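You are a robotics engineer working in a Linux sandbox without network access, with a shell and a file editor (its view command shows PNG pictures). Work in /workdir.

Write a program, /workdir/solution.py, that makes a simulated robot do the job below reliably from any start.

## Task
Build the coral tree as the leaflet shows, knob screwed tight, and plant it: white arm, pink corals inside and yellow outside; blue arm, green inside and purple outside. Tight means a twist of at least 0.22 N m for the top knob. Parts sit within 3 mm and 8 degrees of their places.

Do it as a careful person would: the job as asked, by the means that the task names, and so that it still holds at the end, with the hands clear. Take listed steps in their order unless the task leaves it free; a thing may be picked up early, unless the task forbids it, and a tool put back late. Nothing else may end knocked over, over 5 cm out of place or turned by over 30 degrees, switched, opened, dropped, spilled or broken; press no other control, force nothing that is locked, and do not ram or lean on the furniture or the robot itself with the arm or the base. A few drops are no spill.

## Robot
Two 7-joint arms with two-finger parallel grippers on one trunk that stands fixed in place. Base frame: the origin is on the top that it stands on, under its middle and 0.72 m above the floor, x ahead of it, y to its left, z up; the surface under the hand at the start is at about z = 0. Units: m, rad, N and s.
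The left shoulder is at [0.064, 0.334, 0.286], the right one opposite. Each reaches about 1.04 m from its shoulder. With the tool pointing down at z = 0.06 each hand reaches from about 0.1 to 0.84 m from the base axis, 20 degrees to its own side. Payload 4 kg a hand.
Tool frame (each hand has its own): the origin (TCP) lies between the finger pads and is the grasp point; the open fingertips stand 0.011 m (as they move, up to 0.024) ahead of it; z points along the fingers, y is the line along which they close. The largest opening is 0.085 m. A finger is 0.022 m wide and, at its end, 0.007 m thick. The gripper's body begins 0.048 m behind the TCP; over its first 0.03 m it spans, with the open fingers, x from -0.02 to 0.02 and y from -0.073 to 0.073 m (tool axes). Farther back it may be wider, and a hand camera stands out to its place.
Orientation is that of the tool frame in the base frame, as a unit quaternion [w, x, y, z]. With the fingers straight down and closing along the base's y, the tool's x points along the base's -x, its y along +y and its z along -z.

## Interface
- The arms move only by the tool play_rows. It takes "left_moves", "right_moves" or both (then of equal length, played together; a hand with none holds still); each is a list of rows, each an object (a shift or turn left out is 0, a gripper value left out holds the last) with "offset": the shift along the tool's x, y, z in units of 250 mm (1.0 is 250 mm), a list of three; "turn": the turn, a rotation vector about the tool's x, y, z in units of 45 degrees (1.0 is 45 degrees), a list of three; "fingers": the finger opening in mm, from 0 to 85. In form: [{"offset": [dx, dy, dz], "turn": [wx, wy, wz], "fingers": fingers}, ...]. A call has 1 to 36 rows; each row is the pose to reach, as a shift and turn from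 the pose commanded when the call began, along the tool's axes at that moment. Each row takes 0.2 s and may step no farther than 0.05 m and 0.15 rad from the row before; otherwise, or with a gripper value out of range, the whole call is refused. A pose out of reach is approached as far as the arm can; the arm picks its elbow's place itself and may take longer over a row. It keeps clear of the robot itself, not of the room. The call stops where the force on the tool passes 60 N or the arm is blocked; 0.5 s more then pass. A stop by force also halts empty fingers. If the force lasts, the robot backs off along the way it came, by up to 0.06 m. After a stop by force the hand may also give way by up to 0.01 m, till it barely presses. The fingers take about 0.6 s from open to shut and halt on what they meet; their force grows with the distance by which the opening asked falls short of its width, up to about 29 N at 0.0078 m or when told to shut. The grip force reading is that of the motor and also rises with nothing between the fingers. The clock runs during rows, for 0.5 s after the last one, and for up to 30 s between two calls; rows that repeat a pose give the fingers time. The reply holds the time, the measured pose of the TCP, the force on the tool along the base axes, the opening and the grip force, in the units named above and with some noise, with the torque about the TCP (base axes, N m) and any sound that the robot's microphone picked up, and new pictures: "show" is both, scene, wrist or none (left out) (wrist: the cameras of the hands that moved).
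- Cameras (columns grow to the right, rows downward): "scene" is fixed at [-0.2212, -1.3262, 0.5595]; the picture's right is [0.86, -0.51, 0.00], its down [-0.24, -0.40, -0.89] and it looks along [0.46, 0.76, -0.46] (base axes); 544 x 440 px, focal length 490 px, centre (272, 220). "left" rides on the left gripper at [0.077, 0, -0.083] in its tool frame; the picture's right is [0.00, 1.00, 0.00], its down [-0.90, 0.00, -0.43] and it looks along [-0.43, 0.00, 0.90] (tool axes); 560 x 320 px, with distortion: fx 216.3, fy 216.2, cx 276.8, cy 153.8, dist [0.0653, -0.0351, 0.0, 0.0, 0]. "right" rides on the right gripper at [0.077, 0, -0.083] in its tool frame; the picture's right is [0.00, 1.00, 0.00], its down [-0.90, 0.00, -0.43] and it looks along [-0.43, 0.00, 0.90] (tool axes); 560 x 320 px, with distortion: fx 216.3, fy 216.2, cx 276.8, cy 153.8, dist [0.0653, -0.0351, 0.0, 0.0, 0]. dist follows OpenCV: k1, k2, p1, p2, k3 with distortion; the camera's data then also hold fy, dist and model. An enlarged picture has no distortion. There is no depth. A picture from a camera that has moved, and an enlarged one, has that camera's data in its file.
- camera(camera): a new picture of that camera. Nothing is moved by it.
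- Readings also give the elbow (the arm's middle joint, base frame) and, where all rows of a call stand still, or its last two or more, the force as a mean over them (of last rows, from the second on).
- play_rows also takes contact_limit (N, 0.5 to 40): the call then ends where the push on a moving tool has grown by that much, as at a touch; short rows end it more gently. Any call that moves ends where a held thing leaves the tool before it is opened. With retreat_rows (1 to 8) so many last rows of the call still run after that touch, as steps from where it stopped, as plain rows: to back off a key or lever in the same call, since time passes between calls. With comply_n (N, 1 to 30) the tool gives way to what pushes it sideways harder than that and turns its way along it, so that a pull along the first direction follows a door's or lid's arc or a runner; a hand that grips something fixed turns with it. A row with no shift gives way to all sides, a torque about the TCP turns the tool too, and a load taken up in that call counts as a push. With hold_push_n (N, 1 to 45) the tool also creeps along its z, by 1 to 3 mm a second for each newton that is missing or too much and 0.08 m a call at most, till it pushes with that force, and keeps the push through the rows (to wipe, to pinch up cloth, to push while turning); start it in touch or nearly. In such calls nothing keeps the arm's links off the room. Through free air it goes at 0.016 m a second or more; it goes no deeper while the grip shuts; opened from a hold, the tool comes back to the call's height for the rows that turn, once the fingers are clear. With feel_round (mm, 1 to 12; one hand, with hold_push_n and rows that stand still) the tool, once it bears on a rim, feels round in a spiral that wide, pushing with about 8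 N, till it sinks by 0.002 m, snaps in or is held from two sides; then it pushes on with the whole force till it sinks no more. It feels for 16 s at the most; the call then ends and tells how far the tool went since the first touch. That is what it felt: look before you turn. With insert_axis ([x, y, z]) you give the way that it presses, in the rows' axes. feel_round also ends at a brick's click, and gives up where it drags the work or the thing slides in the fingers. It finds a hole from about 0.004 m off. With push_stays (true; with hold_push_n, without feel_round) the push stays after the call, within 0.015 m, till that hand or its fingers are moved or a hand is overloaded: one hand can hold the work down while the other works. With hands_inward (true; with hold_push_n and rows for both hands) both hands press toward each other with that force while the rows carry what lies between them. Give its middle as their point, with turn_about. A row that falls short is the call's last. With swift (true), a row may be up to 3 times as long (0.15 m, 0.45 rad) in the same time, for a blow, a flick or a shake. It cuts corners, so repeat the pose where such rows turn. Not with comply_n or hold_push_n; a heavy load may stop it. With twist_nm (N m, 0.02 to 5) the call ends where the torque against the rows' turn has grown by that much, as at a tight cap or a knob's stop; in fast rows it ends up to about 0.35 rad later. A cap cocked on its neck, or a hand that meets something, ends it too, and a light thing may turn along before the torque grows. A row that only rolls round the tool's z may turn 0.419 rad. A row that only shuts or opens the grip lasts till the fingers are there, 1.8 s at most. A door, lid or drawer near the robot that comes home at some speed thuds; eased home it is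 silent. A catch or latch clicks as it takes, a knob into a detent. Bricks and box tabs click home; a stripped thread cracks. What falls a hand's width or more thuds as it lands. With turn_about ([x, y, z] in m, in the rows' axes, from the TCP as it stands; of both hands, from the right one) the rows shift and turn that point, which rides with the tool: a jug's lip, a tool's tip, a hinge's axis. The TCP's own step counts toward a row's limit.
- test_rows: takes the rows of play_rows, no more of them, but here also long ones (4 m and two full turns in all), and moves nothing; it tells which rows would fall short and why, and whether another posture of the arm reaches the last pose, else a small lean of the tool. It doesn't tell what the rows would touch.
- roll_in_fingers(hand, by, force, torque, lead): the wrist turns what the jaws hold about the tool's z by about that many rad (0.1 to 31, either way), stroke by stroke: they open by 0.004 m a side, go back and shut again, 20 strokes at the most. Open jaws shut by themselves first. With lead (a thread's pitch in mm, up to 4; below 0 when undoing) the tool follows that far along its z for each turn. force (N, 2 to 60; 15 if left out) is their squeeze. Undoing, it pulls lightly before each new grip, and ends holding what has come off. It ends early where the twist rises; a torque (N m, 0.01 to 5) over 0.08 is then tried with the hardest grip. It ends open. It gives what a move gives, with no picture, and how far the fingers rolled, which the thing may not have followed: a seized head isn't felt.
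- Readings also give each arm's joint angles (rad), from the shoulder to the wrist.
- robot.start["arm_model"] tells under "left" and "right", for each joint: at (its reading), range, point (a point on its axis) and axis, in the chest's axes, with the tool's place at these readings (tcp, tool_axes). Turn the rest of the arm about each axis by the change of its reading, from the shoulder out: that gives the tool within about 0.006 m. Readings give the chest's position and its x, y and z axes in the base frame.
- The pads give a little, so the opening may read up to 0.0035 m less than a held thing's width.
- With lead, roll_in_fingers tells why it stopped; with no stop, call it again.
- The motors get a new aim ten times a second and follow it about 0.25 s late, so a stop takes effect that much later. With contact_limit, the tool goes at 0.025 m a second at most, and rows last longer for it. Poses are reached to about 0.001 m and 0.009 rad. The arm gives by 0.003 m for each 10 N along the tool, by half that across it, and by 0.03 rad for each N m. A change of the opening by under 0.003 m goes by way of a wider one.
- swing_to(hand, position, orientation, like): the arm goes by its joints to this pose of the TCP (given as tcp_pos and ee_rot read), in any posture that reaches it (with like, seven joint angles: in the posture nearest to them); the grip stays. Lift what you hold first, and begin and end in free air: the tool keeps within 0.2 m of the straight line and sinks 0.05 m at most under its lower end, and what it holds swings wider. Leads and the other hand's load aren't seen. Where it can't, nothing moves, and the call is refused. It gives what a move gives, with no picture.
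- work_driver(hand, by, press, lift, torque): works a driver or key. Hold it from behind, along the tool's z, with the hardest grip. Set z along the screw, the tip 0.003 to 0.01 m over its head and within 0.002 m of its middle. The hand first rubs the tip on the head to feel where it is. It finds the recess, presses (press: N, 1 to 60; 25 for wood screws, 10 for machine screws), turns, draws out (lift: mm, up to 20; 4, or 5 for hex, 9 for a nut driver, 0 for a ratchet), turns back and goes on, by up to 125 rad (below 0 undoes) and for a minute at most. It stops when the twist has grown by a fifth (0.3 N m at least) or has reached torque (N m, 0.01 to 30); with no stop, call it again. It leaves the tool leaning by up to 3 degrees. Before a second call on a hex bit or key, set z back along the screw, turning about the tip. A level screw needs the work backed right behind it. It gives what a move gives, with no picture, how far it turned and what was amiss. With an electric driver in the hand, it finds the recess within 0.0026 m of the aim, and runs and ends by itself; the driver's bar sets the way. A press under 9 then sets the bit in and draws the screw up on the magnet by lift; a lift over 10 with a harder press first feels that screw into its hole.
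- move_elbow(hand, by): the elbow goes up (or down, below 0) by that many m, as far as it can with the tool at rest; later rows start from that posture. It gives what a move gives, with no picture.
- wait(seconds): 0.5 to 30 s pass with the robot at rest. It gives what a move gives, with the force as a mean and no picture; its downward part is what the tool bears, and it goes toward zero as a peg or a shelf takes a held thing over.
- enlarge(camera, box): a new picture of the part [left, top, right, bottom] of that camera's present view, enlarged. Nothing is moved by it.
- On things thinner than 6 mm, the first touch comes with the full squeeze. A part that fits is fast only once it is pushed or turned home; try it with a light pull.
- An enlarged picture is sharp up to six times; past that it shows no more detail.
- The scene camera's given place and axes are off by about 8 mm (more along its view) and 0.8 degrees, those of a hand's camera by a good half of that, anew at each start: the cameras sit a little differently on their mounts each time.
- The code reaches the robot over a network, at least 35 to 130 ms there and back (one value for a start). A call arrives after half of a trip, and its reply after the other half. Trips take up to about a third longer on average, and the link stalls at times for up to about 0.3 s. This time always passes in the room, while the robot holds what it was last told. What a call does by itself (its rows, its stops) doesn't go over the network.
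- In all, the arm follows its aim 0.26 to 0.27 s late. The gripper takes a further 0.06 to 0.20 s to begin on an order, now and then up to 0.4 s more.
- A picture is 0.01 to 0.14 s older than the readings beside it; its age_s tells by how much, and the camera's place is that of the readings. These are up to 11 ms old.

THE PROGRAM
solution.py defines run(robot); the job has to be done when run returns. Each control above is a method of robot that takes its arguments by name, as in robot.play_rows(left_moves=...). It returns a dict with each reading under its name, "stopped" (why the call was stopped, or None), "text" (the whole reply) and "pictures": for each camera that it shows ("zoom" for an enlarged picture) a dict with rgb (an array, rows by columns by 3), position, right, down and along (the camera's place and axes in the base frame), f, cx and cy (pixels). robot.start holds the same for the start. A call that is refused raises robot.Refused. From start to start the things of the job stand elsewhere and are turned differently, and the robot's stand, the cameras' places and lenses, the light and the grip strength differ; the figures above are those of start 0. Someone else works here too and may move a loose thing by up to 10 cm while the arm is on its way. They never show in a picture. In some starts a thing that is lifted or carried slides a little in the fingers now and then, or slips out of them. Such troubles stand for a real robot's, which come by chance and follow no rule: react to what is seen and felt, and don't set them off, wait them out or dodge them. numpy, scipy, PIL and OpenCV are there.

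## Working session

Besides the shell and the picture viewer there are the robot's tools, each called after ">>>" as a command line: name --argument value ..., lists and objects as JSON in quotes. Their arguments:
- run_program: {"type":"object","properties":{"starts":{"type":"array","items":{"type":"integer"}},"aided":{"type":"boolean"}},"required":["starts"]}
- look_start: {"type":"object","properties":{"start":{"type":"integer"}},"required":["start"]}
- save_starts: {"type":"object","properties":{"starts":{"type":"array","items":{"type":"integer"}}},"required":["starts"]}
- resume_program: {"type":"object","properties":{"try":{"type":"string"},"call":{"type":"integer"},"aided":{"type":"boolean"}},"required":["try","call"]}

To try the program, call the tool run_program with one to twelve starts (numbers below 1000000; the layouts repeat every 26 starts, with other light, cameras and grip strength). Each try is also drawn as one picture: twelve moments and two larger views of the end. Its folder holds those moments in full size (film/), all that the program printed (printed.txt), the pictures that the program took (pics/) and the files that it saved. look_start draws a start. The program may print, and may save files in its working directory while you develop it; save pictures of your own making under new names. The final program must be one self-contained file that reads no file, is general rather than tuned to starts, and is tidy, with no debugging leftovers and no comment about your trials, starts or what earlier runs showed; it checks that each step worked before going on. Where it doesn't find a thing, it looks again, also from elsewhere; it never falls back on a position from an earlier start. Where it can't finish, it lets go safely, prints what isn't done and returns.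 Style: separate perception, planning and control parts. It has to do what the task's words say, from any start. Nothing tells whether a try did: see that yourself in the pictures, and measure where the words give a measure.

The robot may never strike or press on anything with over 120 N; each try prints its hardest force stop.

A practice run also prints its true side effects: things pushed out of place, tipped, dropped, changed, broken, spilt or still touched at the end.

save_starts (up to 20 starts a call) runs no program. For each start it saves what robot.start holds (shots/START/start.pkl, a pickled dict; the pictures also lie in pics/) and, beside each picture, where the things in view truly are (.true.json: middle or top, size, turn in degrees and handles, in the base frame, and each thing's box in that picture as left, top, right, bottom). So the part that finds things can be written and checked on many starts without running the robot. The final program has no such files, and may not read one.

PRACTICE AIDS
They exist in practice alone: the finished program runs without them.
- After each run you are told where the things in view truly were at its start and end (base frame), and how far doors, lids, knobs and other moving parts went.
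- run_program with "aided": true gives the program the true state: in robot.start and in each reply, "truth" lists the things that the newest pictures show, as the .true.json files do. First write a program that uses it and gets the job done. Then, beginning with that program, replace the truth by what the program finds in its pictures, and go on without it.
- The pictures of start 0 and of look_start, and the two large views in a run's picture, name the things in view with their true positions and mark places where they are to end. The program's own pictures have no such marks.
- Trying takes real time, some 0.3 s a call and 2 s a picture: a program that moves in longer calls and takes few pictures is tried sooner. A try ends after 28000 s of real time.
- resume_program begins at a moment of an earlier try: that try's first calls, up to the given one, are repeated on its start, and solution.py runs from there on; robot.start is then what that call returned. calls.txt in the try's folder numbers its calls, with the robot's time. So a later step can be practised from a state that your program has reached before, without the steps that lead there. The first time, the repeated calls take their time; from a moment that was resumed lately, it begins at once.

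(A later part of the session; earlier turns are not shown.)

```bash
cd /workdir && cat evl.sh seg.sh ov.py; bash evl.sh 034_start3 | cut -c1-220 | tail -50
```

```text
#!/bin/bash
sed -n '/FETCH/,$p' runs/$1/log.txt | grep -E "FETCH|FORCED|!! (fetch|deliver)|candidates|LOST|seen .* (sight1|is_at|locate_held)" | grep -v -E "0.0s|seen (stand|tray)" | awk '/FETCH/{k=$3" "$4} !/seen/||index($0,"seen "k)' | sed -e 's/  */ /g' -e 's/\[ /[/g' -e 's/ \]/]/g' -e 's/ cost.*from/ from/' -e 's/ to \[/ > [/' -e "s/'), (.*//" -e 's/ tool \[.*//' -e 's/candidates/c/' -e "s/[(']//g" | cut -c1-${2:-130}
#!/bin/bash
# seg.sh RUN T0 T1 [width]
awk -v a=$2 -v b=$3 '$1+0>=a && $1+0<=b' runs/$1/log.txt | sed -e 's/  */ /g' -e 's/\[ /[/g' -e 's/ \]/]/g' -e "s/'contact_limit'/cl/" | cut -c1-${4:-220}
from dev import *
G,job=load(sys.argv[1]); ims=[]; L=G['pics']; idx=[i for i in eval(sys.argv[2]) if i<len(L)]
a=sys.argv[3:]+[None]*3
for i in idx:
    v=view_of(G,job,i); im=v.raw.copy(); p=L[i]
    if a[2]!='load':
      for n,pose,st in p['things']:
        if st!='held': wire(v,im,[s.moved(pose) for s in BYNAME[n].solids[:1 if BYNAME[n] in CORALS else 3]])
    if p['load']: wire(v,im,[s.moved(v.tool@p['load'][1]) for s in BYNAME[p['load'][0]].solids[:1]],(255,0,0))
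    ims.append(im)
sheet(ims,'tmp/a.png',int(a[0] or 4),float(a[1] or .7),[str(i) for i in idx])
 146.9 FETCH ballast weight left tilt -12 off -0 gap 11 from [415.2 60.9 0.] yaw -27.4 lean 0.0 > [289.7 -192.1 12.] yaw -0.0 lean
 158.0 seen ballast weight sight1 q 0.92 sight 1.00 col 1.00 d [0.45 -1.19 0.]
 164.3 seen ballast weight is_at_hand q 0.76 sight 1.00 col 0.96 d [0.35 0.21 0.]
 175.7 !! FORCED ballast weight on top knob [193.8 18.3 48.8] yaw 75.0 lean 0.0
 179.9 LOST ballast weight
 186.2 c ballast weight 1.6s [0.53, [217.2 18.6 0.] yaw -89.2
 213.3 c ballast weight 4.2s [0.37, [218. 20.5 0.] yaw -89.3)]
 238.8 c ballast weight 3.6s [0.24, [113.7 57.9 16.] yaw 153.2)]
 255.9 c ballast weight 1.2s [0.54, [209.5 36.3 0.] yaw -0.1
 260.9 c ballast weight 1.2s [0.48, [109.7 53. 16.] yaw 151.0)]
 273.2 c ballast weight 1.3s []
 278.4 c ballast weight 1.5s []
 286.5 c ballast weight 1.1s []
 312.0 c ballast weight 0.9s [0.38, [102.7 66.3 16.] yaw -29.3
 321.7 c ballast weight 1.5s [0.54, [112.3 70.4 16.] yaw 152.8
 346.4 c ballast weight 3.7s [0.34, [204.5 29.6 0.] yaw 90.7
 363.2 c ballast weight 1.3s [0.35, [115.6 46.6 16.] yaw 153.3)]
 371.2 c ballast weight 1.5s [0.33, [515.5 597.3 0.] yaw 89.8
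 385.6 c ballast weight 4.7s []
 399.1 c ballast weight 1.5s []
 416.9 c ballast weight 1.4s [0.4, [331.8 -680.6 0.] yaw 90.6
 440.8 c ballast weight 3.6s []
 475.4 c ballast weight 4.5s [0.18, [250. -651.2 0.] yaw -0.8
 484.6 c ballast weight 1.6s [0.42, [489.5 -635.4 0.] yaw 91.0)]
 509.9 c ballast weight 4.9s [0.27, [336.5 -628.4 0.] yaw 0.0
 509.9 c leaning ballast weight [17] 4.9s [0.82, [216.4 48.4 32.1] yaw 113.6 lean 88.2)]
 568.6 c leaning ballast weight [44, 45, 46, 47] 31.8s [0.77, [216.1 30.1 7.9] yaw 91.3 lean 0.8)]
 568.6 FETCH ballast weight right tilt -22 off 0 gap 11 from [108.3 60.9 0.] yaw -27.0 lean 0.0 > [320. 85.5 0.] yaw -120.0 lean 0
 607.2 seen ballast weight sight1 q 0.87 sight 1.00 col 0.98 d [-0.15 0.44 0.]
 613.5 seen ballast weight is_at_hand q 0.88 sight 1.00 col 0.99 d [-0.27 -0.07 0.]
 631.6 FETCH ballast weight left tilt -12 off 0 gap 11 from [320. 85.5 0.] yaw -120.0 lean 0.0 > [289.7 -192.1 12.] yaw 180.0 lean
 647.6 seen ballast weight sight1 q 0.78 sight 1.00 col 0.59 d [2.91 -0.83 0.]
 653.9 seen ballast weight is_at_hand q 0.58 sight 1.00 col 0.73 d [0.16 -0.11 0.]
 676.1 LOST ballast weight
 676.1 LOST ballast weight
 676.1 LOST ballast weight
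 676.1 LOST ballast weight
 676.1 LOST ballast weight
```

View /workdir/runs/034_start3/film.png

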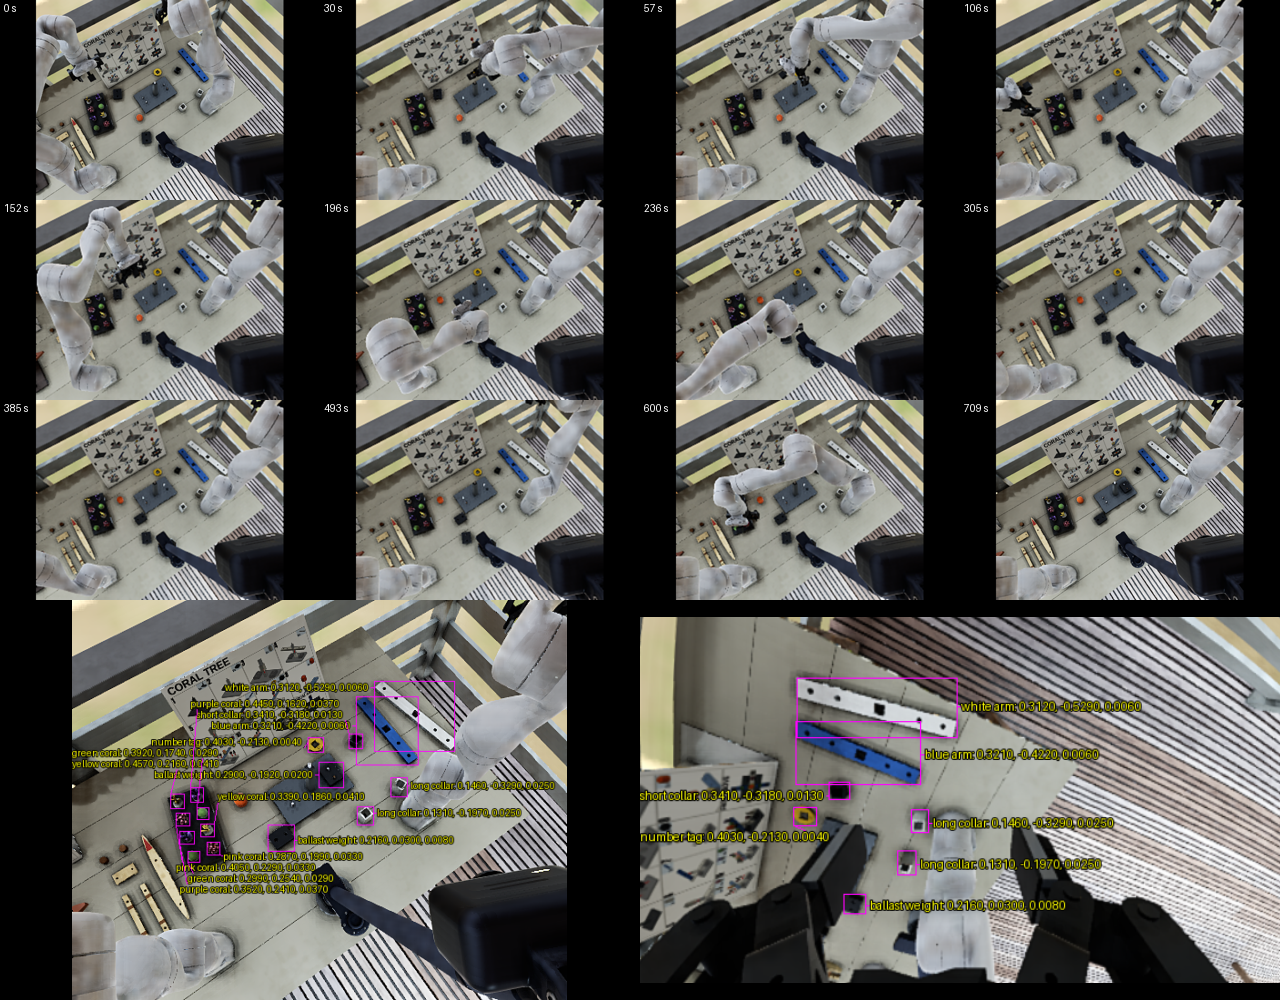

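```bash
cd /workdir && tail -90 runs/034_start17/log.txt | cut -c1-220
```

```text
1112.2   pic 80 hunt/sweep/glance/look_at bias [ 0.07  0.33  0.21  0.47  1.2  -0.47]
1112.2 candidates number tag 0.2s []
1114.6   swing #489 r [ 345.1 -628.2  329.7] yaw 0.4 lean 155.0 err [-0.1  0.6  0.6] F [-0.4  0.1  0.2] M [-0.02  0.01  0.03] op 60.5 q [-1.1   0.08 -0.    1.8  -0.44  1.09  1.27] 
1115.7   pic 81 hunt/sweep/glance/look_at bias [-0.03  0.47  0.41  0.72  1.2  -0.78]
1115.7 candidates number tag 0.4s []
1119.3   swing #492 r [ 229.7 -906.6  284.9] yaw -30.2 lean 174.9 err [-0.2 -0.4 -0.4] F [ 0.9  0.  -0.5] M [ 0.   -0.02 -0.01] op 60.5 q [-1.31  0.69  0.02  0.93 -0.08  1.46  0.81] 
1120.4   play 2  #493 r [ 230.1 -906.   245.6] yaw -30.1 lean 174.9 err [0.2 0.3 0.3] F [ 0.6 -0.3  1.2] M [-0.02 -0.01  0.03] op 60.0 q [-1.31  0.7   0.01  1.04 -0.08  1.34  0.81] 
1121.5   pic 82 hunt/sweep/glance/look_at bias [ 0.03  0.27  0.47 -0.79  2.14 -0.99]
1121.5 candidates number tag 0.3s []
1123.3   play 3  #496 r [ 229.8 -905.8  286. ] yaw -30.1 lean 174.8 err [-0.2  0.3 -0.1] F [ 0.  -0.4 -0.2] M [ 0.01 -0.02 -0.01] op 60.4 q [-1.31  0.69  0.02  0.94 -0.08  1.45  0.81] 
1125.6   swing #497 r [ 109.3 -786.8  285.5] yaw -30.2 lean 174.8 err [-0.4 -0.4  0.2] F [ 0.5 -0.8 -0.2] M [-0.02  0.01  0.01] op 60.4 q [-1.5   0.34  0.03  1.51 -0.09  1.24  1.03] 
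1126.6   play 2  #498 r [ 109.4 -786.9  245.9] yaw -30.1 lean 174.9 err [-0.3 -0.5  0.5] F [ 1.  -0.4 -0.2] M [-0.02 -0.05 -0.05] op 60.0 q [-1.5   0.38  0.03  1.59 -0.1   1.12  1.04] 
1127.8   pic 83 hunt/sweep/glance/look_at bias [ 0.33 -0.06  0.35 -0.99  2.01 -0.73]
1127.8 candidates number tag 0.4s []
1129.7   play 3  #501 r [ 109.2 -786.9  286.5] yaw -30.1 lean 174.8 err [-0.4  0.1  0.2] F [ 0.2 -0.3  0.4] M [0.01 0.   0.01] op 60.3 q [-1.49  0.34  0.04  1.51 -0.1   1.24  1.03] 
1137.2   swing #502 r [  73.4 -925.2  328.8] yaw -150.0 lean 155.0 err [ 0.2  0.4 -0.4] F [ 0.   0.9 -0.4] M [0.01 0.   0.  ] op 60.1 q [-1.31  0.58  0.06  1.07  0.39  1.36 -1.32] 
1138.3   pic 84 hunt/sweep/glance/look_at bias [ 0.46  0.32  0.16 -0.03  1.8   0.91]
1138.3 candidates number tag 0.3s []
1145.3   swing #505 r [ 412.9 -485.   322.4] yaw 14.8 lean 172.0 err [ 0.2  0.1 -0. ] F [ 0.1 -0.5  0.1] M [ 0.   -0.03 -0.01] op 59.8 q [-0.36  0.27  0.    1.5   0.07  1.49  0.61] 
1151.7   swing #506 r [ 154.7 -161.1  329.1] yaw 179.9 lean 154.8 err [-0.2  0.  -0.1] F [ 0.1 -0.9 -0.4] M [-0.01  0.01  0.  ] op 59.8 q [ 0.63 -0.04 -0.01  1.93 -0.26  1.61  2.54] 
1152.8   pic 85 hunt/sweep/glance/look_at bias [ 0.55  0.52  0.48  0.29 -0.4   0.2 ]
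1152.8 candidates number tag 0.7s []
1157.1   swing #509 r [ 492.2 -372.8  349.3] yaw 89.5 lean 159.5 err [-0.4  0.1 -0.3] F [ 0.9 -0.2 -0.1] M [ 0.01 -0.03  0.03] op 60.7 q [-0.34  0.35  0.01  1.35 -0.34  1.56  1.93] 
1160.4   swing #510 r [ 344.7 -912.   329.2] yaw -0.2 lean 154.9 err [-0.4 -0.9  0. ] F [ 0.8 -0.4 -0.5] M [0.05 0.   0.01] op 60.7 q [-1.31  0.75  0.01  0.76 -0.43  1.51  1.31] 
1161.5   pic 86 hunt/sweep/glance/look_at bias [-0.23  0.16  0.17  1.34  1.04 -0.48]
1161.5 candidates number tag 0.5s []
1165.4   swing #513 r [ 349.6 -786.3  285.8] yaw -30.2 lean 175.1 err [-0.1 -0.2  0.5] F [-0.4  0.6  0.3] M [0.   0.03 0.  ] op 60.3 q [-1.02  0.52  0.02  1.24 -0.05  1.31  0.52] 
1166.4   play 2  #514 r [ 349.6 -787.8  244.8] yaw -30.2 lean 175.1 err [-0.1 -1.7 -0.5] F [-0.4 -0.4 -0.2] M [ 0.03  0.03 -0.02] op 60.0 q [-1.02  0.54  0.02  1.33 -0.05  1.19  0.53] 
1167.5   pic 87 hunt/sweep/glance/look_at bias [-0.1   0.3   0.39 -1.13  2.13  1.83]
1167.5 candidates number tag 0.7s []
1169.5   play 2  #517 r [ 349.3 -788.6  285.4] yaw -30.0 lean 175.0 err [-0.2 -1.2  0.7] F [1.  0.4 0.3] M [ 0.01 -0.01  0.02] op 60.3 q [-1.02  0.52  0.02  1.24 -0.05  1.31  0.53] 
1173.2   swing #518 r [ 503.  -256.   285.6] yaw 89.9 lean 175.3 err [0.4 0.5 0.3] F [0.4 0.1 0.1] M [ 0.01 -0.02 -0.02] op 60.3 q [ 0.09  0.35 -0.02  1.51 -0.08  1.27  1.48] 
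1174.2   play 2  #519 r [ 502.8 -256.9  244.5] yaw 90.2 lean 175.2 err [ 0.1 -0.4 -0.8] F [-0.2 -0.1 -1. ] M [ 0.   -0.02 -0.02] op 60.3 q [ 0.09  0.38 -0.02  1.6  -0.08  1.15  1.5 ] 
1175.3   pic 88 hunt/sweep/glance/look_at bias [0.08 0.31 0.45 0.25 2.49 0.14]
1175.3 candidates number tag 0.4s []
1177.0   play 2  #522 r [ 503.  -257.5  285.9] yaw 90.1 lean 175.0 err [ 0.2 -0.4  0.9] F [-0.4 -1.1 -0.8] M [-0.02 -0.03  0.  ] op 60.3 q [ 0.08  0.34 -0.03  1.51 -0.08  1.27  1.49] 
1183.4   swing #523 r [ 345.4 -270.3  342.4] yaw 0.2 lean 155.1 err [ 0.2 -0.4 -0.1] F [-0.1 -0.5  0.3] M [-0.02 -0.01  0.01] op 60.3 q [ 0.38 -0.35  0.01  2.11  0.19  0.98 -0.44] 
1184.5   pic 89 hunt/sweep/glance/look_at bias [-0.26  0.59  0.52 -0.71  1.5   0.69]
1184.5 candidates number tag 0.4s []
1193.8   swing #526 r [154.7 -20.  342.4] yaw 179.9 lean 154.8 err [-0.1 -0.1 -0.1] F [ 0.4 -0.2 -0.5] M [ 0.   -0.01  0.  ] op 60.3 q [ 0.86  0.19 -0.09  1.63 -0.33  1.58  2.22] 
1194.9   pic 90 hunt/sweep/glance/look_at bias [ 0.22  0.37  0.17 -0.78 -0.19  2.5 ]
1194.9 candidates number tag 0.3s []
1206.4   swing #529 r [344.9 -19.3 342.3] yaw 0.2 lean 154.9 err [-0.2  0.6 -0.2] F [ 0.2 -0.2  0.2] M [ 0.04 -0.02  0.03] op 60.3 q [ 1.15  0.1   0.04  1.73  0.43  1.14 -1.25] 
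1207.5   pic 91 hunt/sweep/glance/look_at bias [-0.15 -0.01  0.51  0.75  1.4  -0.26]
1207.5 candidates number tag 0.6s []
1207.5 candidates leaning number tag [75] 6.1s [(1.0, '[ 144.1 -674.1   22.4] yaw 6.5 lean 90.7')]
1217.3   swing #532 r [ 445.4 -412.6  309.2] yaw -89.9 lean 158.4 err [-0.1 -0.6 -0. ] F [ 0.4  0.1 -0.6] M [-0.01 -0.01 -0.02] op 60.3 q [ 0.12  0.21  0.05  1.69  0.38  1.29 -1.75] 
1220.7   swing #533 r [ 178.6 -674.3  284.9] yaw 179.9 lean 155.1 err [-0.3 -0.2 -0. ] F [ 0.2 -0.4  0.2] M [0.   0.   0.02] op 60.2 q [-0.91  0.32  0.05  1.64  0.34  1.45 -2.27] 
1222.1   play 4  #534 r [ 178.6 -674.9  163.9] yaw 180.0 lean 155.1 err [-0.3 -0.8 -1. ] F [ 0.   0.2 -1.4] M [-0.02  0.    0.03] op 60.2 q [-0.9   0.48  0.07  1.84  0.36  1.1  -2.39] 
1223.2   pic 92 study/inspect/glance/look_at bias [ 0.26  0.14  0.35 -0.16  1.94  1.36]
1225.0   play 4  #537 r [ 179.5 -674.9  284. ] yaw -180.0 lean 155.2 err [ 0.4 -0.1  0.6] F [-1.  -0.8  0.5] M [-0.02  0.02 -0.03] op 60.6 q [-0.88  0.32  0.09  1.64  0.33  1.44 -2.26] 
1238.0   swing #538 r [ 109.2 -674.5  285.1] yaw -0.1 lean 155.2 err [-0.1 -0.4  0.2] F [-0.2  0.6 -0.9] M [-0.01 -0.03 -0.03] op 60.6 q [-1.81  0.17 -0.01  1.85 -0.44  1.27  1.97] 
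1239.5   play 4  #539 r [ 109.5 -674.   164.3] yaw -0.1 lean 155.2 err [ 0.2  0.2 -0.6] F [-0.7 -0.4 -0.7] M [0.03 0.   0.01] op 60.6 q [-1.82  0.36 -0.01  2.06 -0.54  0.91  2.18] 
1240.6   pic 93 study/inspect/glance/look_at bias [-0.07  0.38  0.35  1.41  0.54 -0.45]
1242.3   play 4  #542 r [ 109.1 -673.3  285.7] yaw -0.3 lean 155.1 err [-0.   0.3  1.5] F [ 0.7 -0.4 -1.2] M [ 0.01 -0.03  0.06] op 60.5 q [-1.78  0.17  0.02  1.85 -0.45  1.27  1.97] 
1244.8   swing #543 r [ 276.5 -734.1  278.9] yaw 60.0 lean 174.8 err [-0.1  0.2 -0.3] F [ 0.1  0.2 -0.4] M [-0.02  0.01  0.01] op 60.5 q [-1.13  0.42 -0.    1.42 -0.07  1.35  2.2 ] 
1246.4   play 5  #544 r [ 275.6 -734.7  120.3] yaw 60.0 lean 174.6 err [-1.  -0.4  1.1] F [ 0.6 -0.1  0.1] M [ 0.03 -0.02  0.  ] op 60.3 q [-1.15  0.6  -0.02  1.69 -0.08  0.91  2.23] 
1247.5   pic 94 study/inspect/glance/look_at bias [ 0.47  0.34  0.17  0.1   1.45 -0.66]
1249.7   play 6  #547 r [ 275.6 -734.7  281.1] yaw 59.9 lean 174.9 err [-0.6 -0.1  0.6] F [0.  0.9 0.2] M [ 0.01 -0.04  0.04] op 60.4 q [-1.15  0.41 -0.02  1.42 -0.07  1.36  2.2 ] 
1260.8   swing #548 r [ 204.2 -807.1  279.2] yaw -149.9 lean 175.2 err [-0.2 -0.4  0. ] F [ 0.2  0.2 -1.1] M [0.04 0.   0.01] op 60.4 q [-1.2   0.46  0.05  1.35  0.06  1.32 -1.38] 
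1262.5   play 5  #549 r [ 203.8 -807.6  119. ] yaw -149.9 lean 175.2 err [-0.5 -0.9 -0.2] F [-0.2  0.   0.2] M [0.   0.02 0.01] op 60.4 q [-1.2   0.63  0.05  1.62  0.07  0.88 -1.41] 
1263.6   pic 95 study/inspect/glance/look_at bias [ 0.09  0.4   0.12 -0.83  1.4  -0.42]
1263.6 candidates leaning number tag [92, 93, 94, 95] 39.0s [(0.79, '[ 144.4 -674.    24.1] yaw -173.2 lean 89.1')]
1263.6 FETCH number tag right tilt 90 off -0 gap 11 cost 7.97 (pick 2.54) from [ 144.8 -678.    24.1] yaw 6.8 lean 89.1 to [ 289.9 -519.9  161. ] yaw -179.9 lean 0.0
1294.8   play 1  #552 r [ 203.5 -807.4  119. ] yaw -149.7 lean 175.2 err [-0.4 -0.8 -0.1] F [0.  0.6 0.6] M [-0.02 -0.01 -0.01] op 69.8 q [-1.2   0.63  0.05  1.62  0.07  0.88 -1.41] 
1307.6   swing #553 r [ 143.  -665.5  107.1] yaw 96.5 lean 171.1 err [-0.9 -0.2 -0.4] F [-0.6  1.3  0.3] M [-0.01  0.03  0.03] op 69.8 q [-1.23  0.43 -0.04  2.08  0.25  0.7   2.69] 
1308.7   pic 96 _fetch2/_fetch/fetch bias [ 0.44  0.17  0.59  0.83  1.24 -0.51]
1308.7     seen number tag sight1 q 0.73 sight 0.60 col 0.00 d [-0.18  0.1   0.  ] tool [ 0.12 -0.16  0.03] rot [-0.01  0.06  0.36]
1309.9   play 2  #556 r [ 144.2 -664.9  107.9] yaw 96.5 lean 171.1 err [0.5 0.3 0.4] F [0.5 0.5 0. ] M [-0.03 -0.05  0.01] op 69.8 q [-1.23  0.43 -0.04  2.08  0.25  0.7   2.68] 
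1314.0   play 17 {'contact_limit': 5} #557 r [ 142.6 -663.9   27. ] yaw 96.5 lean 171.1 err [-1.1  1.3 -0.5] F [-0.1  0.3  0.6] M [-0.03  0.    0.  ] op 69.8 q [-1.19  0.63  0.02  2.15  0.32  0.44  2.6 ] 
1315.1   pic 97 _fetch2/_fetch/fetch bias [ 0.43  0.26  0.4   0.73  1.27 -0.67]
1315.1     seen number tag is_at_hand q 0.68 sight 0.33 col 1.00 d [ 0.27 -0.25  0.  ] tool [-0.28  0.23 -0.04] rot [-0.01  0.04  0.28]
1317.0   play 1  #560 r [ 142.7 -664.    27. ] yaw 96.5 lean 171.1 err [-1.   1.1 -0.3] F [ 1.5  0.1 -0.5] M [ 0.03 -0.03 -0.01] op 47.4 q [-1.19  0.63  0.02  2.15  0.32  0.44  2.6 ] 
1318.4   play 4  #561 r [ 143.9 -665.3   48.1] yaw 96.5 lean 171.1 err [ 0.2 -0.2  0.6] F [0.9 0.2 0.5] M [ 0.    0.   -0.01] op 47.4 q [-1.19  0.57  0.02  2.13  0.28  0.51  2.64] 
1319.7   play 3  #562 r [ 144.6 -665.9  107.2] yaw 96.4 lean 171.1 err [ 0.9 -0.8 -0.3] F [ 0.  -0.7  0.4] M [ 0.03  0.02 -0.01] op 47.4 q [-1.22  0.44 -0.03  2.08  0.24  0.7   2.69] 
1321.7   play 6  #563 r [ 145.3 -665.1  309.3] yaw 96.5 lean 171.1 err [0.7 0.8 2.1] F [0.3 0.1 0.1] M [-0.02 -0.01 -0.01] op 47.4 q [-1.25  0.14 -0.06  1.71  0.15  1.35  2.84] 
1324.8   swing #564 r [ 170.2 -539.1  216.4] yaw 154.4 lean 124.7 err [ 0.3 -0.2  0.1] F [ 0.2 -0.8  0.2] M [-0.03  0.03  0.  ] op 47.4 q [-0.34  0.48 -0.04  2.1   0.59  1.42  2.91] 
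1327.9   swing #565 r [ 272.4 -500.5  266.4] yaw 45.2 lean 89.8 err [-0.5 -0.2 -0.6] F [-0.6 -0.3 -0.1] M [ 0.04 -0.01 -0.03] op 47.4 q [ 0.55  0.82 -0.04  2.5   1.    1.5   2.98] 
1328.9   play 2  #566 r [ 289.7 -517.6  234.7] yaw 68.9 lean 89.8 err [-0.2 -0.3 -0.3] F [-0.8  0.   1.1] M [-0.01 -0.02  0.04] op 47.4 q [0.49 0.93 0.   2.46 1.1  1.46 2.92] 
1330.0   pic 98 attempt/deliver/check_aim bias [ 0.06  0.74 -0.02 -0.42  0.71  0.91]
1330.0     seen stand sight1 q 0.00 sight 0.10 col 0.00 d [0.26 0.66 0.  ] tool [ 0.   -0.27 -0.66] rot [0.62 0.   0.  ]
1331.2   play 2  #569 r [ 289.4 -517.1  234.3] yaw 63.6 lean 89.8 err [-0.5  0.3 -0.8] F [-0.1 -0.4 -0.8] M [-0.02  0.02 -0.02] op 47.4 q [0.49 0.93 0.   2.47 1.1  1.46 2.92] 
1332.9   play 5 {'contact_limit': 8} #570 r [ 289.3 -517.4  211. ] yaw 63.6 lean 89.8 err [-0.6 -0.  -0.1] F [ 0.4  0.7 -0.1] M [0.02 0.   0.01] op 47.4 q [0.49 1.01 0.   2.45 1.11 1.43 2.85] 
1334.5   play 5 {'contact_limit': 8} #571 r [ 289.6 -517.   186.9] yaw 63.6 lean 89.8 err [-0.3  0.4 -0.2] F [-0.8 -0.5  0.2] M [-0.04 -0.04 -0.02] op 47.4 q [0.5  1.1  0.01 2.42 1.12 1.39 2.81] 
1336.3   play 6 {'contact_limit': 8} #572 r [ 289.8 -517.8  181.5] yaw 81.1 lean 89.7 err [-0.1 -0.4  0. ] F [0.4 0.2 0.4] M [ 0.01 -0.02 -0.03] op 47.4 q [0.49 1.11 0.01 2.42 1.12 1.39 2.8 ] stopped in row 6 (right hand
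1337.4   play 1  #573 r [ 289.8 -517.8  181.4] yaw 63.6 lean 89.8 err [-0.1 -0.4 -0.1] F [ 0.5 -0.8 -0.2] M [0.   0.   0.01] op 60.0 q [0.49 1.11 0.01 2.42 1.12 1.39 2.8 ] 
1338.8   play 4  #574 r [ 289.9 -517.6  202.1] yaw 81.0 lean 89.7 err [-0.  -0.2  0.6] F [-0.2  0.3  0.6] M [0.03 0.   0.01] op 60.0 q [0.49 1.04 0.01 2.44 1.11 1.41 2.84] 
1340.3   play 4  #575 r [ 289.  -516.9  260.7] yaw 73.8 lean 89.9 err [-0.9  0.5 -0.8] F [-0.4  0.  -0.2] M [-0.03 -0.01  0.  ] op 60.0 q [ 0.48  0.83 -0.01  2.48  1.09  1.5   2.99] 
1340.3 !! build RuntimeError('enough')
1349.9   swing #576 r [ 178.3 -583.9  450.4] yaw -65.2 lean 179.8 err [-0.  -0.2  0.4] F [-0.1  0.2  0.4] M [-0.03 -0.03  0.  ] op 60.0 q [-1.08 -0.07  0.06  1.47  0.01  1.74 -0.01] 
```

```bash
cd /workdir && cat src/6_control.py; grep "#572" runs/034_start17/log.txt
```

```text
# ======================================================================================
# Control
# ======================================================================================

ROW_TIME, MOST_ROWS = 0.2, 36
CAREFUL, CREEPING = 0.025, 0.01     # speeds where a touch is possible, and where it is likely
SLIDE = 0.012                       # a load may have slid down by this much in the fingers


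class Mishap(Exception):
    """Something did not go as planned; the step may be tried again."""


class Arm:
    """One arm with its hand and camera.

    The place that comes with a picture is truer than the joints' reading of the tool, so the poses
    that go in and out are corrected by the difference last seen between the two.
    """

    def __init__(self, robot, side):
        start = robot.start
        self.robot, self.side = robot, side
        self.kinematics = Kinematics(start["arm_model"][side],
                                     frame(start["chest position"], np.transpose(start["chest axes"])))
        self.camera, self.lens = Camera(), start["pictures"][side]
        self.load = self.grip = self.in_hand = None
        self.is_parked = False
        self.bias = np.zeros(6)
        self.read(start)
        self.aim = self.reading

    @property
    def price(self):
        """What it costs to bring this arm to work."""
        return 1.0 * self.is_parked + 1.0 * (not self.camera.is_calibrated)

    @property
    def pose(self):
        return self.biased(self.reading, self.bias)

    @property
    def is_on_aim(self):
        return distance(self.aim, self.reading) < 0.006 and angle(self.aim, self.reading) < 0.05

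    @staticmethod
    def biased(pose, bias):
        return frame(pose[:3, 3] + bias[:3], (turn(bias[3:]) @ pose)[:3, :3])

    def read(self, reply):
        def value(name):
            return np.array(reply[f"{self.side}_{name}"], float)

        self.reading = frame(value("tcp_pos"), Rotation.from_quat(np.roll(value("ee_rot"), -1)).as_matrix())
        self.joints, self.torque, self.opening = value("joint angles"), value("torque"), float(value("opening"))
        if self.load:
            self.load.pose = self.pose @ self.in_hand
        return reply["stopped"]

    def check_grip(self, stopped):
        """Notes the load as lost if the fingers close on nothing."""
        if self.load and (self.opening < self.grip.least_width - 0.0015 or "left the tool" in (stopped or "")):
            thing, self.load = self.load, None
            thing.lose()
            self.set_fingers(self.grip.width + RELEASE)
            raise Mishap(f"the {thing.kind.name} has slipped out of the fingers")

    def play(self, steps, opening=None, **options):
        """Plays rows, each a shift and rotation vector from the present aim. Gives why they stopped, or None."""
        rows = [{"offset": list(step[:3] / 0.25), "turn": list(step[3:] / (45 * DEGREE))} for step in steps]
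        if opening is not None:
            rows = [{**row, "fingers": 1000 * min(opening, WIDE_OPEN)} for row in rows]
        stopped = self.read(self.robot.play_rows(**{self.side + "_moves": rows}, **options))
        done, whole = step_between(self.aim, self.reading), steps[-1]
        weights = whole * (1, 1, 1, 0.01, 0.01, 0.01)
        self.aim = self.aim @ twist(whole * (done @ weights / (whole @ weights + 1e-12) if stopped else 1))
        if not (stopped or self.is_on_aim):
            self.read(self.robot.wait(seconds=1.5))
            stopped = None if self.is_on_aim else "the arm fell short"
        if stopped and "on the row's line" not in stopped:
            self.aim = self.reading
        self.check_grip(stopped)
        return stopped

    def move(self, goal, speed=0.2, **options):
        """Goes straight to the goal and eases in. Gives why it stopped on the way, or None."""
        while True:
            step = step_between(self.aim, self.biased(goal, -self.bias))
            n = math.ceil(max(np.linalg.norm(step[:3]) / (speed * ROW_TIME), np.linalg.norm(step[3:]) / 0.13, 1))
            shares = np.r_[np.arange(1, n), [n - 0.3] * bool(speed > 0.03), n] / n
            stopped = self.play([step * share for share in shares[:MOST_ROWS]], **options)
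            if stopped or len(shares) <= MOST_ROWS:
                return stopped

    def go(self, goal, speed=0.2):
        """A straight move through free air."""
        self.expect_no_stop(self.move(goal, speed))

    def expect_no_stop(self, stopped):
        if stopped:
            self.move(shift(z=0.08) @ self.pose, CAREFUL, contact_limit=5)
            raise Mishap("the arm was stopped on its way")

    def swing(self, posture):
        """Goes to that posture by the joints. Gives whether the robot found a way."""
        aim = self.biased(self.kinematics.forward(posture)[2], -self.bias)
        quaternion = np.roll(Rotation.from_matrix(aim[:3, :3]).as_quat(), 1)
        try:
            stopped = self.read(self.robot.swing_to(hand=self.side, position=list(aim[:3, 3]), orientation=list(quaternion),
                                                    like=list(posture)))
        except self.robot.Refused:
            return False
        self.aim = self.reading if stopped else aim
        self.check_grip(stopped)
        self.expect_no_stop(stopped)
        return True

    def swing_in_stages(self, first, last):
        """Like swing, but halves a swing that the robot will not make in one."""
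        middle = (first + last) / 2
        return self.swing(last) or (abs(last - first).max() > 0.3
                                    and self.swing_in_stages(first, middle) and self.swing_in_stages(middle, last))

    def feel(self):
        """Presses the load on the rim that it has met and feels round for the way in."""
        self.play([np.zeros(6)] * 2, hold_push_n=8, feel_round=4, insert_axis=list(-self.aim[2, :3]))
        self.aim = frame(self.reading[:3, 3], self.aim[:3, :3])

    def insert(self, goal, depth):
        """Lowers the load to the goal, through an opening `depth` above it.

        Gives whether it is in, and whether it had to feel its way, which may drag the work along.
        """
        def gap():
            return self.pose[2, 3] - goal[2, 3]

        home, has_felt = min(0.6 * depth or SLIDE, SLIDE), False
        for _ in range(3):
            for height, speed in ((depth + SLIDE, CAREFUL), (depth - 0.026, CREEPING), (SLIDE, CAREFUL), (0.0003, CREEPING)):
                if 0 < height < gap() and self.move(shift(z=height) @ goal, speed, contact_limit=8):
                    break
            before = gap()
            if not home < before < depth + SLIDE:
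                break
            self.feel()
            goal, has_felt = frame((*self.pose[:2, 3], goal[2, 3]), goal[:3, :3]), True
            if not home < gap() < before - 0.002:
                break
        return gap() < home, has_felt

    def rise(self, by):
        """Goes straight up, gently at first."""
        start = self.biased(self.aim, self.bias)
        self.move(shift(z=0.02) @ start, 0.05)
        self.move(shift(z=max(by, 0.02)) @ start, 0.15)

    def put_down(self):
        """Lowers the load on to whatever is under it and lets go."""
        thing = self.load
        self.move(shift(z=-min(solid.low[2] for solid in thing.solids)) @ self.pose, CAREFUL, contact_limit=3)
        self.load = None
        thing.lose()
        self.set_fingers(self.opening + RELEASE)
        self.rise(0.08)

    def screw_tight(self, torque):
        """Turns what is between the fingers down its thread. Gives whether it then withstands that torque."""
        rolled = 0.0
        for _ in range(8):
            reply = self.robot.roll_in_fingers(hand=self.side, by=31, lead=1000 * THREAD_PITCH, torque=torque)
            stopped = self.read(reply)
            self.aim, rolled = self.reading, rolled + reply["fingers rolled"]
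            if stopped and (self.withstands(torque) or self.withstands(torque)):
                return rolled > 2 * np.pi * 0.6 * THREAD_LENGTH / THREAD_PITCH
        return False

    def withstands(self, torque):
        """Grips hard, turns a little and lets go. Gives whether the twist grew by that torque."""
        opening = self.opening
        self.set_fingers(0.0)
        stopped = self.play([np.r_[0, 0, 0, 0, 0, 0.003 * k] for k in range(1, 25)], twist_nm=torque)
        self.set_fingers(opening)
        return "torque" in (stopped or "")

    def set_fingers(self, opening):
        self.play([np.zeros(6)], opening)

    def photograph(self, points=None):
        """A view, once the arm is at rest, that is enlarged to show these points; without any, the widest view."""
        self.check_grip(self.read(self.robot.wait(seconds=0.5)))
        height, width = self.lens["rgb"].shape[:2]
        size = np.array([width, height])
        low, high = np.zeros(2), size
        if points is not None:
            local = apply(inverse(self.pose @ CAMERA_MOUNT @ twist(self.camera.error)), points)
            pixels = (self.lens["cx"], self.lens["cy"]) + self.lens["f"] * local[:, :2] / np.maximum(local[:, 2:], 0.01)
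            pixels = np.clip(pixels, 0, size)
            half = size * max(min(1.2 * (np.ptp(pixels, axis=0) / size).max(), 1), 0.3) / 2
            middle = np.clip((pixels.min(0) + pixels.max(0)) / 2, half, size - half)
            low, high = middle - half, middle + half
        picture = self.robot.enlarge(camera=self.side, box=[round(edge) for edge in (*low, *high)])["pictures"]["zoom"]
        tool = camera_place(picture) @ inverse(CAMERA_MOUNT)
        self.bias = np.r_[tool[:3, 3] - self.reading[:3, 3], rotation_vector(tool @ inverse(self.reading))]
        fingers, knuckles, _ = hand_shape(self.opening)
        own = [solid.moved(tool) for solid in fingers + knuckles] + self.kinematics.links(self.joints)[:3]
        return View(picture, self.camera, tool, own)

1336.3   play 6 {'contact_limit': 8} #572 r [ 289.8 -517.8  181.5] yaw 81.1 lean 89.7 err [-0.1 -0.4  0. ] F [0.4 0.2 0.4] M [ 0.01 -0.02 -0.03] op 47.4 q [0.49 1.11 0.01 2.42 1.12 1.39 2.8 ] stopped in row 6 (right hand): the force on the tool changed by as much as was asked; the commanded pose now lies on the row's line, as far along as the tool got
```

```bash
cd /workdir && cat src/4_scene.py
```

```text
def find_leaflet(views, stand):
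    """The middle of the leaflet's foot. It leans back behind the stand, where the views agree on its print."""
    across, up = np.meshgrid(np.arange(-0.36, 0.36, 0.003), np.arange(0.01, 0.14, 0.003))
    face = np.dstack([up * math.cos(LEAFLET_SLOPE), across, up * math.sin(LEAFLET_SLOPE)])
    prints = [(view.cue("white", 1.5) - view.cue("white", 6)) * ~view.mask(view.hand_solids) for view in views]
    window = np.ones(round(LEAFLET_WIDTH / 0.003))
    best = (-math.inf, None)
    for x, yaw in itertools.product(np.arange(0.07, 0.34, 0.005), np.arange(-12, 13, 2) * DEGREE):
        foot = on_table(stand[0, 3] + x, stand[1, 3], yaw)
        pixels = [view.project(apply(foot, face)) for view in views]
        patches = np.array([sample(image, at) * view.contains(at) for view, image, at in zip(views, prints, pixels)])
        agreement = (patches.sum(0) ** 2 - (patches ** 2).sum(0)).sum(0)
        score = np.convolve(agreement, window, "same")
        if score.max() > best[0]:
            best = (score.max(), foot @ shift(y=across[0, score > 0.98 * score.max()].mean() if score.max() > 0 else 0))
    return best[1]


def leaning_wall(foot, width):
    """A thick wall that rises from the y axis of this frame and leans back toward its x, like a leaflet."""
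    run = UNKNOWN_HEIGHT / math.tan(LEAFLET_SLOPE)
    face = block((0, 0.15), (-width / 2, width / 2), (0, UNKNOWN_HEIGHT / math.sin(LEAFLET_SLOPE)))
    back = block((run, 1.0), (-width / 2, width / 2), (0, UNKNOWN_HEIGHT))
    return [face.moved(foot @ turn(Y * (np.pi / 2 - LEAFLET_SLOPE))), back.moved(foot)]


LANDMARKS = (STAND, BLUE_ARM, WHITE_ARM, TAG, KNOB, TRAY)
UNKNOWN_HEIGHT = 0.3        # what stands on parts of the table that have not been looked at may be this tall
SURROUNDINGS = [block((-1, 1), (-2, 2), (-0.1, 0)), block((0.72, 1), (-2, 2), (0, 1.5))]    # table, and beyond it


@dataclass(eq=False)
class Thing:
    kind: Kind
    pose: np.ndarray
    base: "Thing" = None        # what it sits on, if not on the table
    state: str = "loose"        # or "held", "lost" or "fitted"

    @property
    def stands(self):
        """Whether it rests at a known place."""
        return self.state in ("loose", "fitted") and (self.base is None or self.base.stands)

    @property
    def is_toppled(self):
        return slope(self.pose) > LEVEL

    @property
    def root(self):
        """The lowest thing of the stack that it belongs to."""
        return self.base.root if self.base else self

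    @property
    def solids(self):
        return [solid.moved(self.pose) for solid in self.kind.solids]

    @property
    def middle(self):
        return apply(self.pose, self.kind.middle)

    def lies_under(self, point):
        body = self.solids[0]
        return body.low[2] < point[2] and body.gap(np.r_[point[:2], body.high[2]]) < 0.001

    def lose(self):
        self.state, self.base = "lost", None


class Scene:
    """What is known of the things on the table."""

    def __init__(self, fixtures):
        self.things = []
        self.fixtures = fixtures
        self.leaflet = []
        self.span = ()          # the stretch of y in which the table is known to hold nothing but the kit
        self.unknown = [block((-0.3, 1), (-2, 2), (0, UNKNOWN_HEIGHT))]

    def all(self, kind, state=None):
        return [thing for thing in self.things if thing.kind is kind and state in (None, thing.state)]

    def missing(self):
        return [kind for kind in dict.fromkeys(KIT) if len(self.all(kind)) < KIT.count(kind)]

    def lost(self):
        return [thing for thing in self.things if thing.state == "lost"]

    def standing(self, without=()):
        return [thing for thing in self.things if thing.stands and thing not in without]

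    def lying_about(self, without=()):
        """The parts that lie on the table by themselves."""
        return [thing for thing in self.standing(without) if thing.base is None and thing.kind not in (STAND, TRAY)]

    def obstacles(self, without=()):
        solids = SURROUNDINGS + TRUNK + self.leaflet + self.unknown
        for thing in self.standing(without):
            solids += [solid.grown(0.002) for solid in thing.solids] if thing in self.lying_about() else thing.solids
        return solids

    def blockers(self, thing=None, level=0.0):
        """What may hide the thing, or anything that rests at that level, from a camera."""
        floor = (thing.solids[0].low[2] if thing else level) + 0.003
        others = [other for other in self.things if other is not thing and (other.stands or other.state == "held")]
        solids = self.fixtures + self.leaflet + [solid for other in others for solid in other.solids]
        return [solid for solid in solids if solid.high[2] > floor]

    def move(self, thing, pose):
        """Notes a thing's new pose; what sits on it goes along."""
        change = pose @ inverse(thing.pose)
        thing.pose = pose
        for other in self.things:
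            if other.base is thing:
                self.move(other, change @ other.pose)

    @contextmanager
    def supposing(self, poses):
        """For the time being, takes these things to be at those poses."""
        before = {thing: thing.pose for thing in poses}
        for thing in poses:
            thing.pose = poses[thing]
        yield
        for thing in poses:
            thing.pose = before[thing]

    def sight(self, views, thing, spread=0.012, swivel=0.15):
        """The best fit of the thing at or near its noted pose, rated by edges and colour."""
        kind, blockers = close_up(thing.kind) if thing.is_toppled else thing.kind, self.blockers(thing)
        freedom = PLANAR if kind.fits or thing.is_toppled else SLIDING
        rough = search(views[0], kind, thing.pose, spread, turns_within(kind, swivel * bool(kind.fits)), blockers)
        there, near = (by_colour(refine(views, kind, pose, blockers, None, freedom), kind, blockers)
                       for pose in (thing.pose, rough))
        return near if near.quality > there.quality + 0.1 else there

    def sight_above(self, views, kind, seat, most):
        """The best fit of the kind in that seat, or straight above it by so much at the most."""
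        blockers = self.blockers(level=seat[2, 3])
        fits = [refine(views, close_up(kind), shift(z=height) @ seat, blockers, None, RISING) for height in np.arange(0, most, 0.005)]
        return max((by_colour(seen, close_up(kind), blockers) for seen in fits), key=lambda s: s.quality)

    def update(self, views, thing):
        """Corrects the thing's pose if it shows clearly. Gives whether it shows at all."""
        seen = self.sight(views, thing)
        if seen.quality > 0.6:
            self.move(thing, seen.pose)
        return seen.quality > 0.42 and distance(seen.pose, thing.pose) < 0.003

    def follow(self, view, thing):
        """Leans the thing's pose toward what a glimpse of it shows.

        Gives the shift that is left, which is put down to the arm that looks; or None if the two disagree.
        """
        seen = self.sight([view], thing, 0.008, 0.0)
        if seen.quality > 0.78 and distance(seen.pose, thing.pose) < 0.0045:
            self.move(thing, thing.pose @ twist(0.3 * step_between(thing.pose, seen.pose)))
            return (seen.pose - thing.pose)[:3, 3]
        agrees = seen.quality > 0.4 and distance(seen.pose, thing.pose) < 0.0025
        return np.zeros(3) if agrees or seen.in_sight < 0.3 else None

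    def update_by_hole(self, view, base, place):
        """Shifts the base to where the view shows its hole for a peg. Gives False if the hole is not there."""
        seen = locate(view, peg_hole(base.kind.colour), base.pose @ place, self.blockers(base), 0.01, 0.0)
        if seen.quality > 0.75 and seen.in_sight > 0.6:
            self.move(base.root, frame((seen.pose - base.pose @ place)[:3, 3]) @ base.root.pose)
        return seen.quality > 0.6 or seen.in_sight < 0.6

    def is_at_hand(self, view, thing):
        """Whether the thing lies between the open fingers, as far as the view can tell."""
        seen = locate(view, close_up(thing.kind), thing.pose, self.blockers(thing), 0.003, 0.0)
        return seen.quality > 0.3 or seen.in_sight < 0.25

    def lacks(self, views, coral):
        """Whether the coral's place is in sight and its colour does not show there."""
        shares, weights = crown_shares(views, [coral.pose], self.blockers(coral))
        return weights[0] > 0.01 and shares[0, CORALS.index(coral.kind)] < 0.05

    def review(self, views):
        """Updates the things that views from above ought to show plainly, and notes those that are gone."""
        for thing in self.standing():
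            blockers, least = self.blockers(thing), 0.3 if thing.kind is STAND else 0.5
            plain = [view for view in views if (view.eye - thing.middle)[2] > 0.85 * np.linalg.norm(view.eye - thing.middle)
                     and outline(view, thing.kind, thing.pose, blockers)[3] > least]
            if not (plain and thing.stands):
                continue
            if thing.kind.peg:
                if not thing.base or self.lacks(plain, thing):
                    thing.lose()
            elif thing.base and thing.kind in ARMS:
                self.move(thing, refine(plain, thing.kind, thing.pose, blockers, None, TURNING, (0.007, 0.003, 0.0015)).pose)
            elif not thing.base and not self.update(plain, thing):
                thing.lose()

    def level_at(self, point):
        """The height of the face that a thing with its middle at this point would rest on, or be sunk in."""
        return max([0.0] + [thing.solids[0].high[2] for thing in self.standing()
                            if thing.kind.size[0] > 0.04 and thing.lies_under(point)])

    def touches(self, kind, pose):
        """Whether a thing of this kind, at that pose, is so near another one that it may lean on it."""
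        body = kind.solids[0].moved(pose)
        spheres = body.spheres()
        return any((solid.gap(spheres[:, :3]) - spheres[:, 3]).min() < 0.003 for solid in self.blockers(level=body.low[2]))

    def covers(self, point):
        """Whether a part that lies about hides the point from above."""
        return hidden(point + Z, point[None], [thing.solids[0] for thing in self.lying_about()], 0.01)[0]

    def seats(self, kind):
        """The empty seats that a thing of this kind can drop into, each as (base, place, whether it belongs there)."""
        seats = [(base, step.seat, step.kind is kind) for step in STEPS for base in self.all(step.base)
                 if step.kind is kind or kind.peg and step.kind.peg]
        seats += [(tray, hole, False) for tray in self.all(TRAY) for hole in TRAY_HOLES if kind.peg]
        return [(base, place, belongs) for base, place, belongs in seats
                if base.stands and all(distance(base.pose @ place, thing.pose) > 0.004 for thing in self.standing())]

    def candidates(self, views, kind, is_anywhere=False):
        """Sightings of the kind where nothing else is known to be, best first: upright on the table, or anywhere."""
        found = []
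        supports = [thing for thing in self.standing() if is_anywhere and thing.kind.size[0] > 0.05]
        for level in {0.0} | {round(thing.solids[0].high[2], 3) for thing in supports}:
            blockers = self.blockers(level=level)
            for rest in rests(kind)[:1 + is_anywhere]:
                for seen in (detect_corals(views, kind, blockers, level) if kind.peg else
                             detect_parts(views, kind, blockers, shift(z=level) @ rest)):
                    if abs(self.level_at(apply(seen.pose, kind.middle)) - level) < 0.002:
                        found.append(replace(seen, quality=seen.quality * self.plausibility(views, kind, seen.pose)))
        return apart(found, kind)

    def plainest(self, views, kind):
        """The best sighting of the kind in any single view of a camera that is not calibrated yet, or None."""
        def rated(view, seen):
            best = locate_roughly(view, kind, seen.pose, self.blockers(), 0.01)
            return replace(seen, quality=by_colour(best, kind, self.blockers()).quality * min(1.0, best.in_sight / 0.7))

        sightings = [rated(view, seen) for view in views for seen in detect(view, kind, self.blockers(), np.eye(4))]
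        return max(sightings, key=lambda s: s.quality, default=None)

    def plausibility(self, views, kind, pose):
        """A factor on the quality of a sighting. The tray is told from other dark boxes by its corals."""
        factor = 1.0 if abs(pose[2, 3]) < 0.001 else 0.85
        if any(thing.kind.colour == kind.colour and thing.lies_under(apply(pose, kind.middle)) for thing in self.standing()):
            factor *= 0.7
        if kind is TRAY:
            planted = sum(len(self.all(coral, "fitted")) for coral in CORALS)
            factor *= 0.5 + min(0.9, 2 * np.sort(coral_shares(views, pose).max(1))[min(planted, 7):].mean())
        if kind not in LANDMARKS and any(solid.gap(pose[:3, 3]) < 0.01 for solid in self.unknown):
            factor *= 0.7
        return factor

    def settle(self, thing, pose):
        """Notes that a lost thing has been found at this pose."""
        alike = [pose @ turn(Z * by) for by in np.linspace(0, 2 * np.pi, thing.kind.fits or 1, endpoint=False)]
        self.move(thing, min(alike, key=lambda each: angle(each, thing.pose)))
        for base, place, belongs in self.seats(thing.kind):
            off = (base.pose @ place - pose)[:3, 3]
            if pose[2, 2] > 0.99 and math.hypot(*off[:2]) < 0.008 and abs(off[2]) < 0.002 + thing.kind.peg:
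                thing.pose, thing.base = base.pose @ place, base
                thing.state = "fitted" if belongs and thing.kind is not KNOB else "loose"
                return
        thing.state = "loose"
        self.fence()

    def discover(self, views, kinds):
        """Adds the things of these kinds that are still missing and show clearly in the views."""
        for kind in kinds:
            for seen in self.candidates(views, kind) if kind in self.missing() else ():
                if seen.quality > 0.56 and kind in self.missing() and all(
                        distance(seen.pose, twin.pose) > 0.9 * kind.size[1] for twin in self.all(kind)):
                    self.things.append(Thing(kind, seen.pose))

    def read_tray(self, views):
        """Notes which coral stands in which hole of the tray."""
        tray = self.all(TRAY)[0]
        _, kinds = linear_sum_assignment(np.tile(coral_shares(views, tray.pose), 2), maximize=True)
        self.things = [thing for thing in self.things if thing.kind not in CORALS]
        self.things += [Thing(CORALS[k % 4], tray.pose @ hole, tray) for k, hole in zip(kinds, TRAY_HOLES)]

    def calibrate(self, views, is_first=True):
        """Calibrates the camera that took these views on the well-marked things that several of them show.

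        The first camera also measures these things; the second one is fitted to that.
        """
        for is_rough in (True, False, False):
            groups = {}
            for thing in self.standing():
                if thing.kind in LANDMARKS:
                    blockers = self.blockers(thing)
                    group = [locate_roughly(view, thing.kind, thing.pose, blockers, 0.03) if is_rough else
                             self.sight([view], thing, 0.008, 0.1)
                             for view in views if outline(view, thing.kind, thing.pose, blockers)[3] > 0.5]
                    groups[thing] = [seen for seen in group if seen.quality > 0.5]
            groups = {thing: group for thing, group in groups.items() if len(group) > 1}
            if not groups:
                return False
            poses = fit_camera(views[0].camera, list(groups.values()), [thing.pose for thing in groups], not is_first)
            for thing, pose in zip(groups, poses) if is_first else ():
                self.move(thing, pose)
            for view in views:
                view.refresh()
        return True

    def note_leaflet(self, views):
        """Walls in the leaflet, and all that lies farther back than its top edge."""
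        foot = find_leaflet(views, self.all(STAND)[0].pose)
        behind = block((foot[0, 3] + 0.18, 2), (-2, 2), (0, UNKNOWN_HEIGHT + 0.03))
        self.leaflet = leaning_wall(foot, LEAFLET_WIDTH + 0.04) + [behind]

    def free_holes(self, tray, coral):
        others = self.standing([tray, coral])
        return [hole for hole in TRAY_HOLES if all(distance(tray.pose @ hole, other.pose) > 0.03 for other in others)]

    def fence(self):
        """Takes the table between the outermost things of the kit as known, and walls in the rest."""
        ys = [y for thing in self.standing() for solid in thing.solids for y in (solid.low[1], solid.high[1])]
        ys += self.span
        self.span = (min(ys), max(ys))
        self.unknown = (leaning_wall(on_table(0.3, min(ys) - 0.04, -np.pi / 2), 1.2)
                        + leaning_wall(on_table(0.3, max(ys) + 0.04, np.pi / 2), 1.2))


def crown_shares(views, poses, blockers=()):
    """For corals at these poses: how much of each coral's colour shows at their crowns, and how well they are seen."""
    points = np.array([apply(pose, ball((0, 0, 0.02), 0.008)) for pose in poses])
    total, weights = np.zeros((len(points), len(CORALS))), np.full(len(points), 1e-6)
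    for view in views:
        pixels, sights = view.project(points), view.eye - points.mean(1)
        weight = (sights[:, 2] / np.linalg.norm(sights, axis=1)) ** 6 * view.contains(pixels).all(1)
        weight *= ~hidden(view.eye, points.mean(1), view.hand_solids + list(blockers), 0.003)
        total += np.transpose([sample(view.likeness(kind.colour), pixels).mean(1) * weight for kind in CORALS])
        weights += weight
    return total / weights[:, None], weights


def coral_shares(views, tray):
    """For each hole of a tray at that pose, how much of each coral's colour shows above it."""
    return crown_shares(views, tray @ TRAY_HOLES)[0]
```

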